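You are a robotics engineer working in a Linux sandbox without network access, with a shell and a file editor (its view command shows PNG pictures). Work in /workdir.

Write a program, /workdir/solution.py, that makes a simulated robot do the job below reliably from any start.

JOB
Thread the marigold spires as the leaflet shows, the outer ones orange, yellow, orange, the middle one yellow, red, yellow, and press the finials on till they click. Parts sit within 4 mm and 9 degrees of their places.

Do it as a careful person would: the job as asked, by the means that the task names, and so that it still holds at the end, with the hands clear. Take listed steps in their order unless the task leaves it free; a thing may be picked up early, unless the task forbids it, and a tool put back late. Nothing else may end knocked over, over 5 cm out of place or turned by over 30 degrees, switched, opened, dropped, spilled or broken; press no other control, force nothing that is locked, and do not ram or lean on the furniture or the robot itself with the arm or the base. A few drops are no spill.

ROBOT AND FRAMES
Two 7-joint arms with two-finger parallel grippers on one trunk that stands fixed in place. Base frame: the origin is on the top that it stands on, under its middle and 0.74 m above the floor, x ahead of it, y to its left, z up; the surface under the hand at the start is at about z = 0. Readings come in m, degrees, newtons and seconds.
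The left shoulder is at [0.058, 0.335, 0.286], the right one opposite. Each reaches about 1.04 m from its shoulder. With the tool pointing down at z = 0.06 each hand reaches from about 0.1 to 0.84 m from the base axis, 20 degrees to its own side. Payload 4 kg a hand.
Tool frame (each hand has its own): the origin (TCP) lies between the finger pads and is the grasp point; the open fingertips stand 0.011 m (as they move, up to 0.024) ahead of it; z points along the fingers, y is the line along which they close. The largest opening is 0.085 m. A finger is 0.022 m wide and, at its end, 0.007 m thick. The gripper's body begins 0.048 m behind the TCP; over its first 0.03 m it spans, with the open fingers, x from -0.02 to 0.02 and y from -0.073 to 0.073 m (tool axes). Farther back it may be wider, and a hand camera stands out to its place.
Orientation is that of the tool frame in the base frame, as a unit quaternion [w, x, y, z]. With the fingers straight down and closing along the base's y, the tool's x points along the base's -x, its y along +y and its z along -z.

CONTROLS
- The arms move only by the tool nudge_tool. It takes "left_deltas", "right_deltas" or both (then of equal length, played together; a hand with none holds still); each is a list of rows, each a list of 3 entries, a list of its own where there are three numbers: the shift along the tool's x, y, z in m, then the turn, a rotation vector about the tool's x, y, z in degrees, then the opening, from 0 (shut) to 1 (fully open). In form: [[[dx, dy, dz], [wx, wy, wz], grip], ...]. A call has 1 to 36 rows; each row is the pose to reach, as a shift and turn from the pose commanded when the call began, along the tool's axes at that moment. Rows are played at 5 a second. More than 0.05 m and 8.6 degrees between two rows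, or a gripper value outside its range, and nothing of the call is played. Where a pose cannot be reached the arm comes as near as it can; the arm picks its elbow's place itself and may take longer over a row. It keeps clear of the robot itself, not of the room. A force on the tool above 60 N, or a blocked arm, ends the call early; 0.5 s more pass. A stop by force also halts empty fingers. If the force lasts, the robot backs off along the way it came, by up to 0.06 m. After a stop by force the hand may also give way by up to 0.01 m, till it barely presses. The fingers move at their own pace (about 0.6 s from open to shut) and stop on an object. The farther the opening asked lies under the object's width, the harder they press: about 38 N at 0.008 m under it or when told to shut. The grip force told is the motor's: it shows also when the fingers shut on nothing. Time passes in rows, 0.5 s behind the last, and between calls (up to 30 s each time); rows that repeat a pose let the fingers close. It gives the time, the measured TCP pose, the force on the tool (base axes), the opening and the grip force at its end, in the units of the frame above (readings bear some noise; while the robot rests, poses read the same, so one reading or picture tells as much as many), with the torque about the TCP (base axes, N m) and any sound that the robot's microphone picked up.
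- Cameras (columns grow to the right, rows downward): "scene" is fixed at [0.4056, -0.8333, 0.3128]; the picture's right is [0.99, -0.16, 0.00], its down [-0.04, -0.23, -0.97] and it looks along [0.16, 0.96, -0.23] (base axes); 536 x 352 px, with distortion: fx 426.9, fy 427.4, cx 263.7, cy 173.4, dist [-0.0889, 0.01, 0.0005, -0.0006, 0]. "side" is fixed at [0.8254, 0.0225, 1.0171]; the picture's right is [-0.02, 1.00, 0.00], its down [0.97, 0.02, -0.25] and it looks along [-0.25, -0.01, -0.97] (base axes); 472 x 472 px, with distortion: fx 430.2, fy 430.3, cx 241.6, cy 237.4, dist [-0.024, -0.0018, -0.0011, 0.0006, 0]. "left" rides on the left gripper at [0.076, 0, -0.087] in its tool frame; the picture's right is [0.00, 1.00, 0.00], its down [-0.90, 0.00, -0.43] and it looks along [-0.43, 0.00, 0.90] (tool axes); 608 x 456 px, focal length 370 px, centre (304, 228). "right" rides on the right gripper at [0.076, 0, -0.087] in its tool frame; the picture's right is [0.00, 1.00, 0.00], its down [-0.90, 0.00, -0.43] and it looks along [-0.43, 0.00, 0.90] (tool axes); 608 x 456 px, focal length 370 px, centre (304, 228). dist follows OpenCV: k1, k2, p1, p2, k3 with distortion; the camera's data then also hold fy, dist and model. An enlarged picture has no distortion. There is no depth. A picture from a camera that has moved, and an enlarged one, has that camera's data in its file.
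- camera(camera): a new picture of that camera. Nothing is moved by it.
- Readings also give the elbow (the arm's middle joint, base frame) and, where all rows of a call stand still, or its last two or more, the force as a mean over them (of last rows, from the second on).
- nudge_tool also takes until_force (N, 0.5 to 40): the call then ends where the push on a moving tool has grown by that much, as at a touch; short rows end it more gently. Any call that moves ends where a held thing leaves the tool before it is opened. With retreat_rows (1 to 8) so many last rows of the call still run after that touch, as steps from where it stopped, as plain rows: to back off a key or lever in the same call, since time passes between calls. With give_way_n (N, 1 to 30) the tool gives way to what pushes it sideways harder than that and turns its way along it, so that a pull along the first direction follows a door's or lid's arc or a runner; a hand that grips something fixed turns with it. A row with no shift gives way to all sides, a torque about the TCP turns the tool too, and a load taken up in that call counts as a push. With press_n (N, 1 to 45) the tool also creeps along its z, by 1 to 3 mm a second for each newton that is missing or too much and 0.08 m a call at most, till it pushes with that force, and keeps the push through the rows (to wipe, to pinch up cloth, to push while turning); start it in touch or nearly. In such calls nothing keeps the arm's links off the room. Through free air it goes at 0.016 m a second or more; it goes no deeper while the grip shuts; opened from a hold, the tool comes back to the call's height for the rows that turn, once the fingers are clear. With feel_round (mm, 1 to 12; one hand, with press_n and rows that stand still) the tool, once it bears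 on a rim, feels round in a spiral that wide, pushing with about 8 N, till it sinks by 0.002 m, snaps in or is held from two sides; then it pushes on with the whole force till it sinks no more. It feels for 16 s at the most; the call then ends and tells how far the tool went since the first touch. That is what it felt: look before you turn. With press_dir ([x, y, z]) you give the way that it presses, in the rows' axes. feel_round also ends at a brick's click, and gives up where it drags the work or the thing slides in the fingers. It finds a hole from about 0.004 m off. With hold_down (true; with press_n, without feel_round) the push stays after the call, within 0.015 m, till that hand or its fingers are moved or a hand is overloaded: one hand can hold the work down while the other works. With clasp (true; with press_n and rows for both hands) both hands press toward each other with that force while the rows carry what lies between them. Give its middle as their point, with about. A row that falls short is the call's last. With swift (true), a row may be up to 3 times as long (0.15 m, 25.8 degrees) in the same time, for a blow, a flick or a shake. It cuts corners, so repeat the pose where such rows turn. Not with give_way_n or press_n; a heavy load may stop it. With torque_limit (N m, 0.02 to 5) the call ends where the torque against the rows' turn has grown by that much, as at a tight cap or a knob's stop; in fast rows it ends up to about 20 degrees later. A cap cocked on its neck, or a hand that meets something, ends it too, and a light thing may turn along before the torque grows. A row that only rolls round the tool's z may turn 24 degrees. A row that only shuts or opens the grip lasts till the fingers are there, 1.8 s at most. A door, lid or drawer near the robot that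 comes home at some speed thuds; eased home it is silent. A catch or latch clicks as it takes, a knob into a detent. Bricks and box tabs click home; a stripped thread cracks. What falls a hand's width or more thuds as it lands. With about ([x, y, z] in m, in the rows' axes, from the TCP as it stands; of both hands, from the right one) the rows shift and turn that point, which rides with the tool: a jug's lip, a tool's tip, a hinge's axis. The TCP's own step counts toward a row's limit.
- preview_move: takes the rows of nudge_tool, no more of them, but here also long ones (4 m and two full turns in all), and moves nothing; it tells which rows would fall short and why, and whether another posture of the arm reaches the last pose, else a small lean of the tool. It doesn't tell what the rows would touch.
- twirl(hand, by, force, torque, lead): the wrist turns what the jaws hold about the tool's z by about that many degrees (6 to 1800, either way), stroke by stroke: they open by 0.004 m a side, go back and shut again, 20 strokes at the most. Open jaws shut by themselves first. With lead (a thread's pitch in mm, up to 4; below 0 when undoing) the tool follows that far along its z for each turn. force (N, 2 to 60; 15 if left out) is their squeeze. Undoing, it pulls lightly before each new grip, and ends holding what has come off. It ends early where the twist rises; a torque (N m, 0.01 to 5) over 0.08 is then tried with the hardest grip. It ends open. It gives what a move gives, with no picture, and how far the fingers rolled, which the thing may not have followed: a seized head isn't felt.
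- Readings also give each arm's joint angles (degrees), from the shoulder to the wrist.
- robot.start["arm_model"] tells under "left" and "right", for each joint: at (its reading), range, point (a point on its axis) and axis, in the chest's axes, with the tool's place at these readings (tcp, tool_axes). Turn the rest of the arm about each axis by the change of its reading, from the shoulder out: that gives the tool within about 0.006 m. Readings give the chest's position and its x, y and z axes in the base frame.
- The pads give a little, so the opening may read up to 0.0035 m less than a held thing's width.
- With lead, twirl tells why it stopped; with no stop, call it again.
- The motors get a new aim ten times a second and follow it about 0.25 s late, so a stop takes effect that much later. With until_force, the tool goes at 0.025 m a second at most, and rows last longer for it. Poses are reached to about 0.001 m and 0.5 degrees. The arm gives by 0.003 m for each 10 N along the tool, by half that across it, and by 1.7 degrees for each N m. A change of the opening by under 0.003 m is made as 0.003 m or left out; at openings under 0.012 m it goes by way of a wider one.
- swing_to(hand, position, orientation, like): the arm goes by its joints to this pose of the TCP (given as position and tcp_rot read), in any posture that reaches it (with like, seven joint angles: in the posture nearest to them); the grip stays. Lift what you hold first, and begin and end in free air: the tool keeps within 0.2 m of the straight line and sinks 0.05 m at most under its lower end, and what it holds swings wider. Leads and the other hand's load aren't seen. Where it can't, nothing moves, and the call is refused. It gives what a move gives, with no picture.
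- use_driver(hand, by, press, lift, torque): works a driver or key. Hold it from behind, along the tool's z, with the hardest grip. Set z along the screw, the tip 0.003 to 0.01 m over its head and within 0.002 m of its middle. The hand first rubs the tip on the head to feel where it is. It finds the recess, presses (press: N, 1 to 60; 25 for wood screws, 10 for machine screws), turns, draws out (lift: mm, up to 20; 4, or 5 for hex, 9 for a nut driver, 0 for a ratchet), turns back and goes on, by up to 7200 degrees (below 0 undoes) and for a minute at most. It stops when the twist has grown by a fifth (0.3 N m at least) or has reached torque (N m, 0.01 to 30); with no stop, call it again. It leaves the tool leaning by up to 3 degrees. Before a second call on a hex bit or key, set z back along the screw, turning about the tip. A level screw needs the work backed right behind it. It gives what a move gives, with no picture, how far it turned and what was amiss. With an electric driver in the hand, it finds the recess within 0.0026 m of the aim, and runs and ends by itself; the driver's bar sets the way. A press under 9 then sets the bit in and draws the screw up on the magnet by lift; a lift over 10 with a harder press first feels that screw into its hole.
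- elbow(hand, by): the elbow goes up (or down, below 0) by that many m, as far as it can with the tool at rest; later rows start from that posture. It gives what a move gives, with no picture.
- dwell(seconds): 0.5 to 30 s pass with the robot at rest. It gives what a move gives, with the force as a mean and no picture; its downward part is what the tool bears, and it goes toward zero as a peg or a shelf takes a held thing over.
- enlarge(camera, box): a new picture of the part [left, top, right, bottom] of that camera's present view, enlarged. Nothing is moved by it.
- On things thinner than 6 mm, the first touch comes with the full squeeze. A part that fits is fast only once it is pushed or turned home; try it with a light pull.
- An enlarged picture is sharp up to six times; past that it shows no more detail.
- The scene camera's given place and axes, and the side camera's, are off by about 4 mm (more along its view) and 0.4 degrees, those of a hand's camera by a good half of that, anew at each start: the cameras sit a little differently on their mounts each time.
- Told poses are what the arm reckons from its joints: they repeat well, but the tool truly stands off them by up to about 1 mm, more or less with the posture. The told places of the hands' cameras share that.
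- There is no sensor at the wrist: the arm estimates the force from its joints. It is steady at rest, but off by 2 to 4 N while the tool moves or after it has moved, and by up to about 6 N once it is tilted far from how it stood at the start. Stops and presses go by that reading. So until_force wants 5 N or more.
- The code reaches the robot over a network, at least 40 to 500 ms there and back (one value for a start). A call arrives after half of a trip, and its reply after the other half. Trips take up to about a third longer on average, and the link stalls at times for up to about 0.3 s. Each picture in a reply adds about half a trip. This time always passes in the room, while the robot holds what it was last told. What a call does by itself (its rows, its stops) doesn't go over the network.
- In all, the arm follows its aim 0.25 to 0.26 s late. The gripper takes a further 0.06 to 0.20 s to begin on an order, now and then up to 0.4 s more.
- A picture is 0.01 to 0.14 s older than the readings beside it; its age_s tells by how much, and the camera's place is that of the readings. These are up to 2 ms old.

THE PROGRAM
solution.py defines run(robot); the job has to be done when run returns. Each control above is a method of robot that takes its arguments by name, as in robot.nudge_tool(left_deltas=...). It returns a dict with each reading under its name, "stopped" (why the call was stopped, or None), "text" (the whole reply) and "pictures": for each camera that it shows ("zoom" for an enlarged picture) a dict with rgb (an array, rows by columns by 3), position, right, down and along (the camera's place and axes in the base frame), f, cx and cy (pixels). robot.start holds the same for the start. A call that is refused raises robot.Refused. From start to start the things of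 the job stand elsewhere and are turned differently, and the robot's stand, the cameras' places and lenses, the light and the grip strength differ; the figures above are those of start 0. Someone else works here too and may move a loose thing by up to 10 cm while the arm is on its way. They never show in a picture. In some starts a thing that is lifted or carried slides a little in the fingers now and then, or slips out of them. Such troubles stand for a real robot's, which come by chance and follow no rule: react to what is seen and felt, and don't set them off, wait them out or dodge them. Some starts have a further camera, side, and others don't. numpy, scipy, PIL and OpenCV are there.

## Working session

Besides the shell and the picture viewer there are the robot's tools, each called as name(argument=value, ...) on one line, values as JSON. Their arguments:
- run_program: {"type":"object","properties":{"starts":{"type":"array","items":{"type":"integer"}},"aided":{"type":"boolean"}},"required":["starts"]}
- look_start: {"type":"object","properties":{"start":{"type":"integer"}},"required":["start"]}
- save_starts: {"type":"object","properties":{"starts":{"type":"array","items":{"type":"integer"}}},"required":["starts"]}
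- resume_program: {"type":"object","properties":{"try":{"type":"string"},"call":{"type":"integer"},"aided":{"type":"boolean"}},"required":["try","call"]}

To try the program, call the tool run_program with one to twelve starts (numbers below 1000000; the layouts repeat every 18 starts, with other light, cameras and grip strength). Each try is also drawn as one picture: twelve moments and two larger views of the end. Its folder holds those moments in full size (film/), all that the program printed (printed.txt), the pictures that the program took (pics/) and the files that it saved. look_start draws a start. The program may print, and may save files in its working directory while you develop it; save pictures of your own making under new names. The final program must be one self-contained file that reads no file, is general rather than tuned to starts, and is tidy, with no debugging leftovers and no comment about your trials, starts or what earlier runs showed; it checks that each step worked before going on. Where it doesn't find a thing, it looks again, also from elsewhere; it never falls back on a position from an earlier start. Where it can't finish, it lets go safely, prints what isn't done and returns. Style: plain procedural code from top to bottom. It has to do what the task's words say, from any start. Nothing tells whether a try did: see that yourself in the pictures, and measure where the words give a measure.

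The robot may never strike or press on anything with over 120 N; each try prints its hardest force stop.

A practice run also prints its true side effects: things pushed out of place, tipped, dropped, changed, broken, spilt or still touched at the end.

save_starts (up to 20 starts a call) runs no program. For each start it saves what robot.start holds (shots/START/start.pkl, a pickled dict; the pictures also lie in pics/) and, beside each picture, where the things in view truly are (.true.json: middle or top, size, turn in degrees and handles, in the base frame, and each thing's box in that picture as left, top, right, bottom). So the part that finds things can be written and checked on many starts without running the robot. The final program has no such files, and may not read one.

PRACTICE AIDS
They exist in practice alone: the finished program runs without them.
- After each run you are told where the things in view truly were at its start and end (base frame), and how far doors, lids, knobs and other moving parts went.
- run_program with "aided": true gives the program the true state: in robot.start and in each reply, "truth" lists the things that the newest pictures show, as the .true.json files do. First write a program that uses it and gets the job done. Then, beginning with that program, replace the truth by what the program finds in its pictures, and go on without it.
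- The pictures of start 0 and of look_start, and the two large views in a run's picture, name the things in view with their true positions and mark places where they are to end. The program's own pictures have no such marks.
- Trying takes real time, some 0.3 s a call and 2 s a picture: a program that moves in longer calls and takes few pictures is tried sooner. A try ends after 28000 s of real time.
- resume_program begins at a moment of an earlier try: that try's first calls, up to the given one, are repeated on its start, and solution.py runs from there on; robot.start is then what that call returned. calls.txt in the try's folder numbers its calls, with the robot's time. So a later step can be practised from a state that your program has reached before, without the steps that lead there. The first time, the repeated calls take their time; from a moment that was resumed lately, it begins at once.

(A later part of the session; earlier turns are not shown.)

View /workdir/runs/042_start94/film.png

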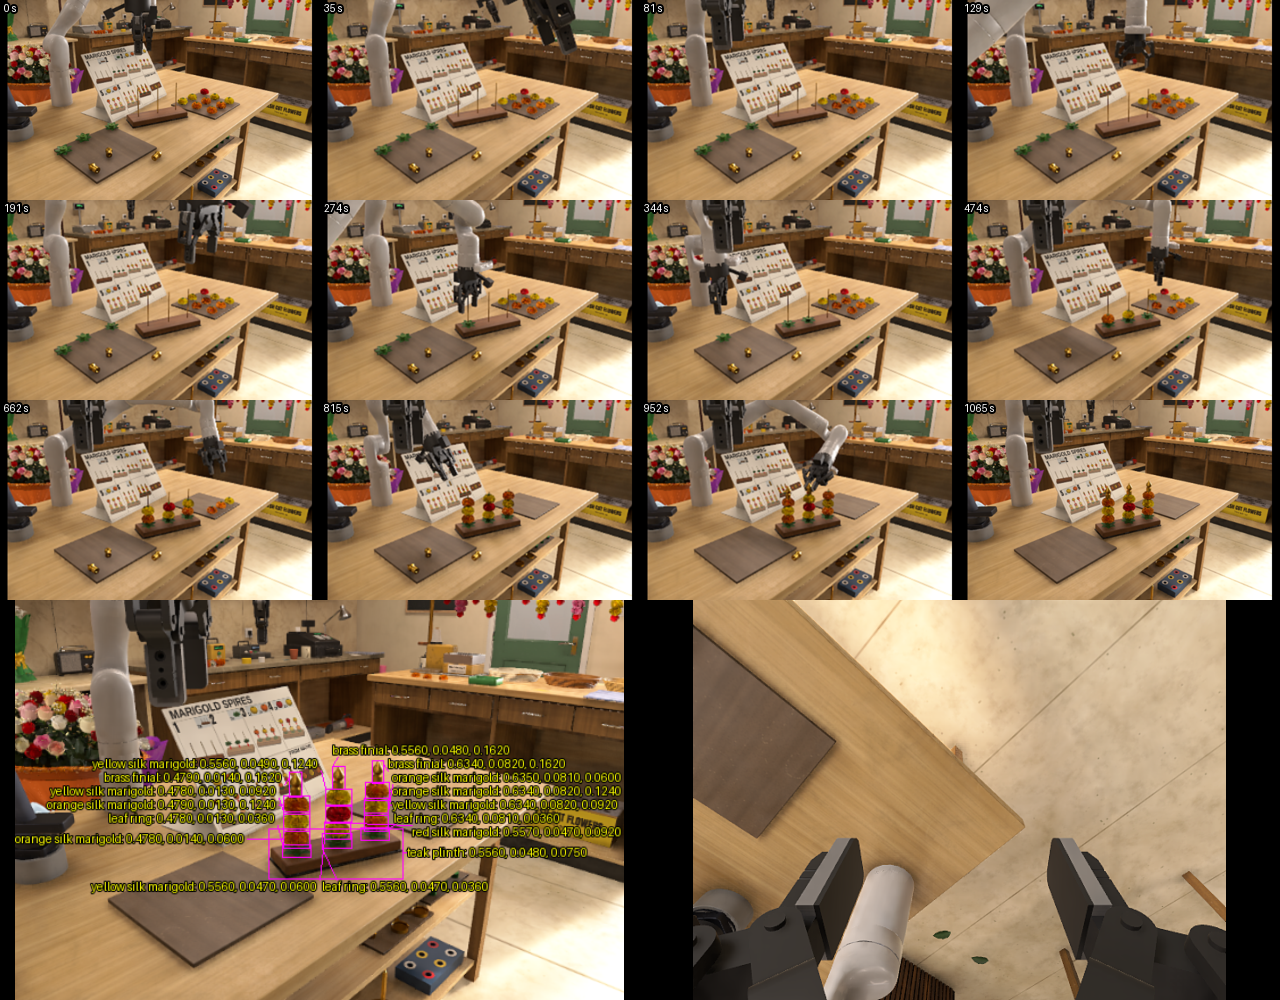

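```bash
cd /workdir; md5sum solution.py dev/final_c.py runs/042_start103/solution.py; cat runs/042_start*/printed.txt | sort | uniq -c; grep -nE '#' solution.py | grep -v -- '-----' | cut -c1-170; grep -niE 'trial|start [0-9]|earlier run|debug|todo' solution.py; python3 - <<'E'
L=[l.split() for l in open('/workdir/runs/042_start94/calls.txt')]
cams=[i for i,l in enumerate(L) if l[3]=='camera'][::14]
s=''.join(dict(nudge_tool='n',camera='c',enlarge='E',swing_to='S',preview_move='p')[l[3]] for l in L)
print([(L[i][1],s[max(0,i-30):i]) for i in cams])
E
```

```text
1aee3a1f8435b0eee7ce5c39471933cd  solution.py
1aee3a1f8435b0eee7ce5c39471933cd  dev/final_c.py
1aee3a1f8435b0eee7ce5c39471933cd  runs/042_start103/solution.py
      2 A part (finial) slipped out of the fingers.
      1 A part (leaf) slipped out of the fingers.
      2 A part (orange) slipped out of the fingers.
      1 A part (red) slipped out of the fingers.
19:# The leaflet's steps, rod by rod.
26:# The kit. An outline lists (radius, height) along the edges that show in a picture: of a finial its side,
27:# of the others the rings of the hub's top, whose petals cover the ring girth. The pads take a part at the
28:# height grip_at, with the fingertips up to bite beyond it. slants are the angles between the fingers and the
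29:# part's axis with which it can go onto a rod. rests gives the height of its middle for each tilt in which it
30:# may be laid down, the handiest first.
56:# The robot.
63:# The left hand's places (x, y, z, lean) for the survey; the right hand mirrors them. The first is its rest.
321:        tilt_free /= 4  # seen squarely, a ring hardly shows its tilt
537:    # Brass and yellow silk pass for each other; silk that fills a marigold's width comes first.
542:            # The plinth's shade can pass for brass, so a spot there is tried last.
733:    if held["kind"] == "finial":  # seen along the row, the rod's tip stands in front of the other spires
1095:        # Brass behind the tip can hide its end; the shaft then has to stand just where it was noted.
1477:    for yaw in (0, 20, -20):  # another spire right behind it can hide the finial's outline
1563:            survey(job)  # it may only be that the plinth was moved
[('21.1', 'nSSnSn'), ('163.8', 'pnESpnESpnESpnESpnESpnESpnESSn')]
```

```bash
cd /workdir && md5sum solution.py dev/final_c.py && python3 -c "import ast;ast.parse(open('solution.py').read());print('parses')" && wc -l solution.py && grep -nE "open\(|truth|np\.load|pickle|imread|imwrite" solution.py || echo "no file access, no use of truth"
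```

```text
1aee3a1f8435b0eee7ce5c39471933cd  solution.py
1aee3a1f8435b0eee7ce5c39471933cd  dev/final_c.py
parses
1605 solution.py
no file access, no use of truth
```

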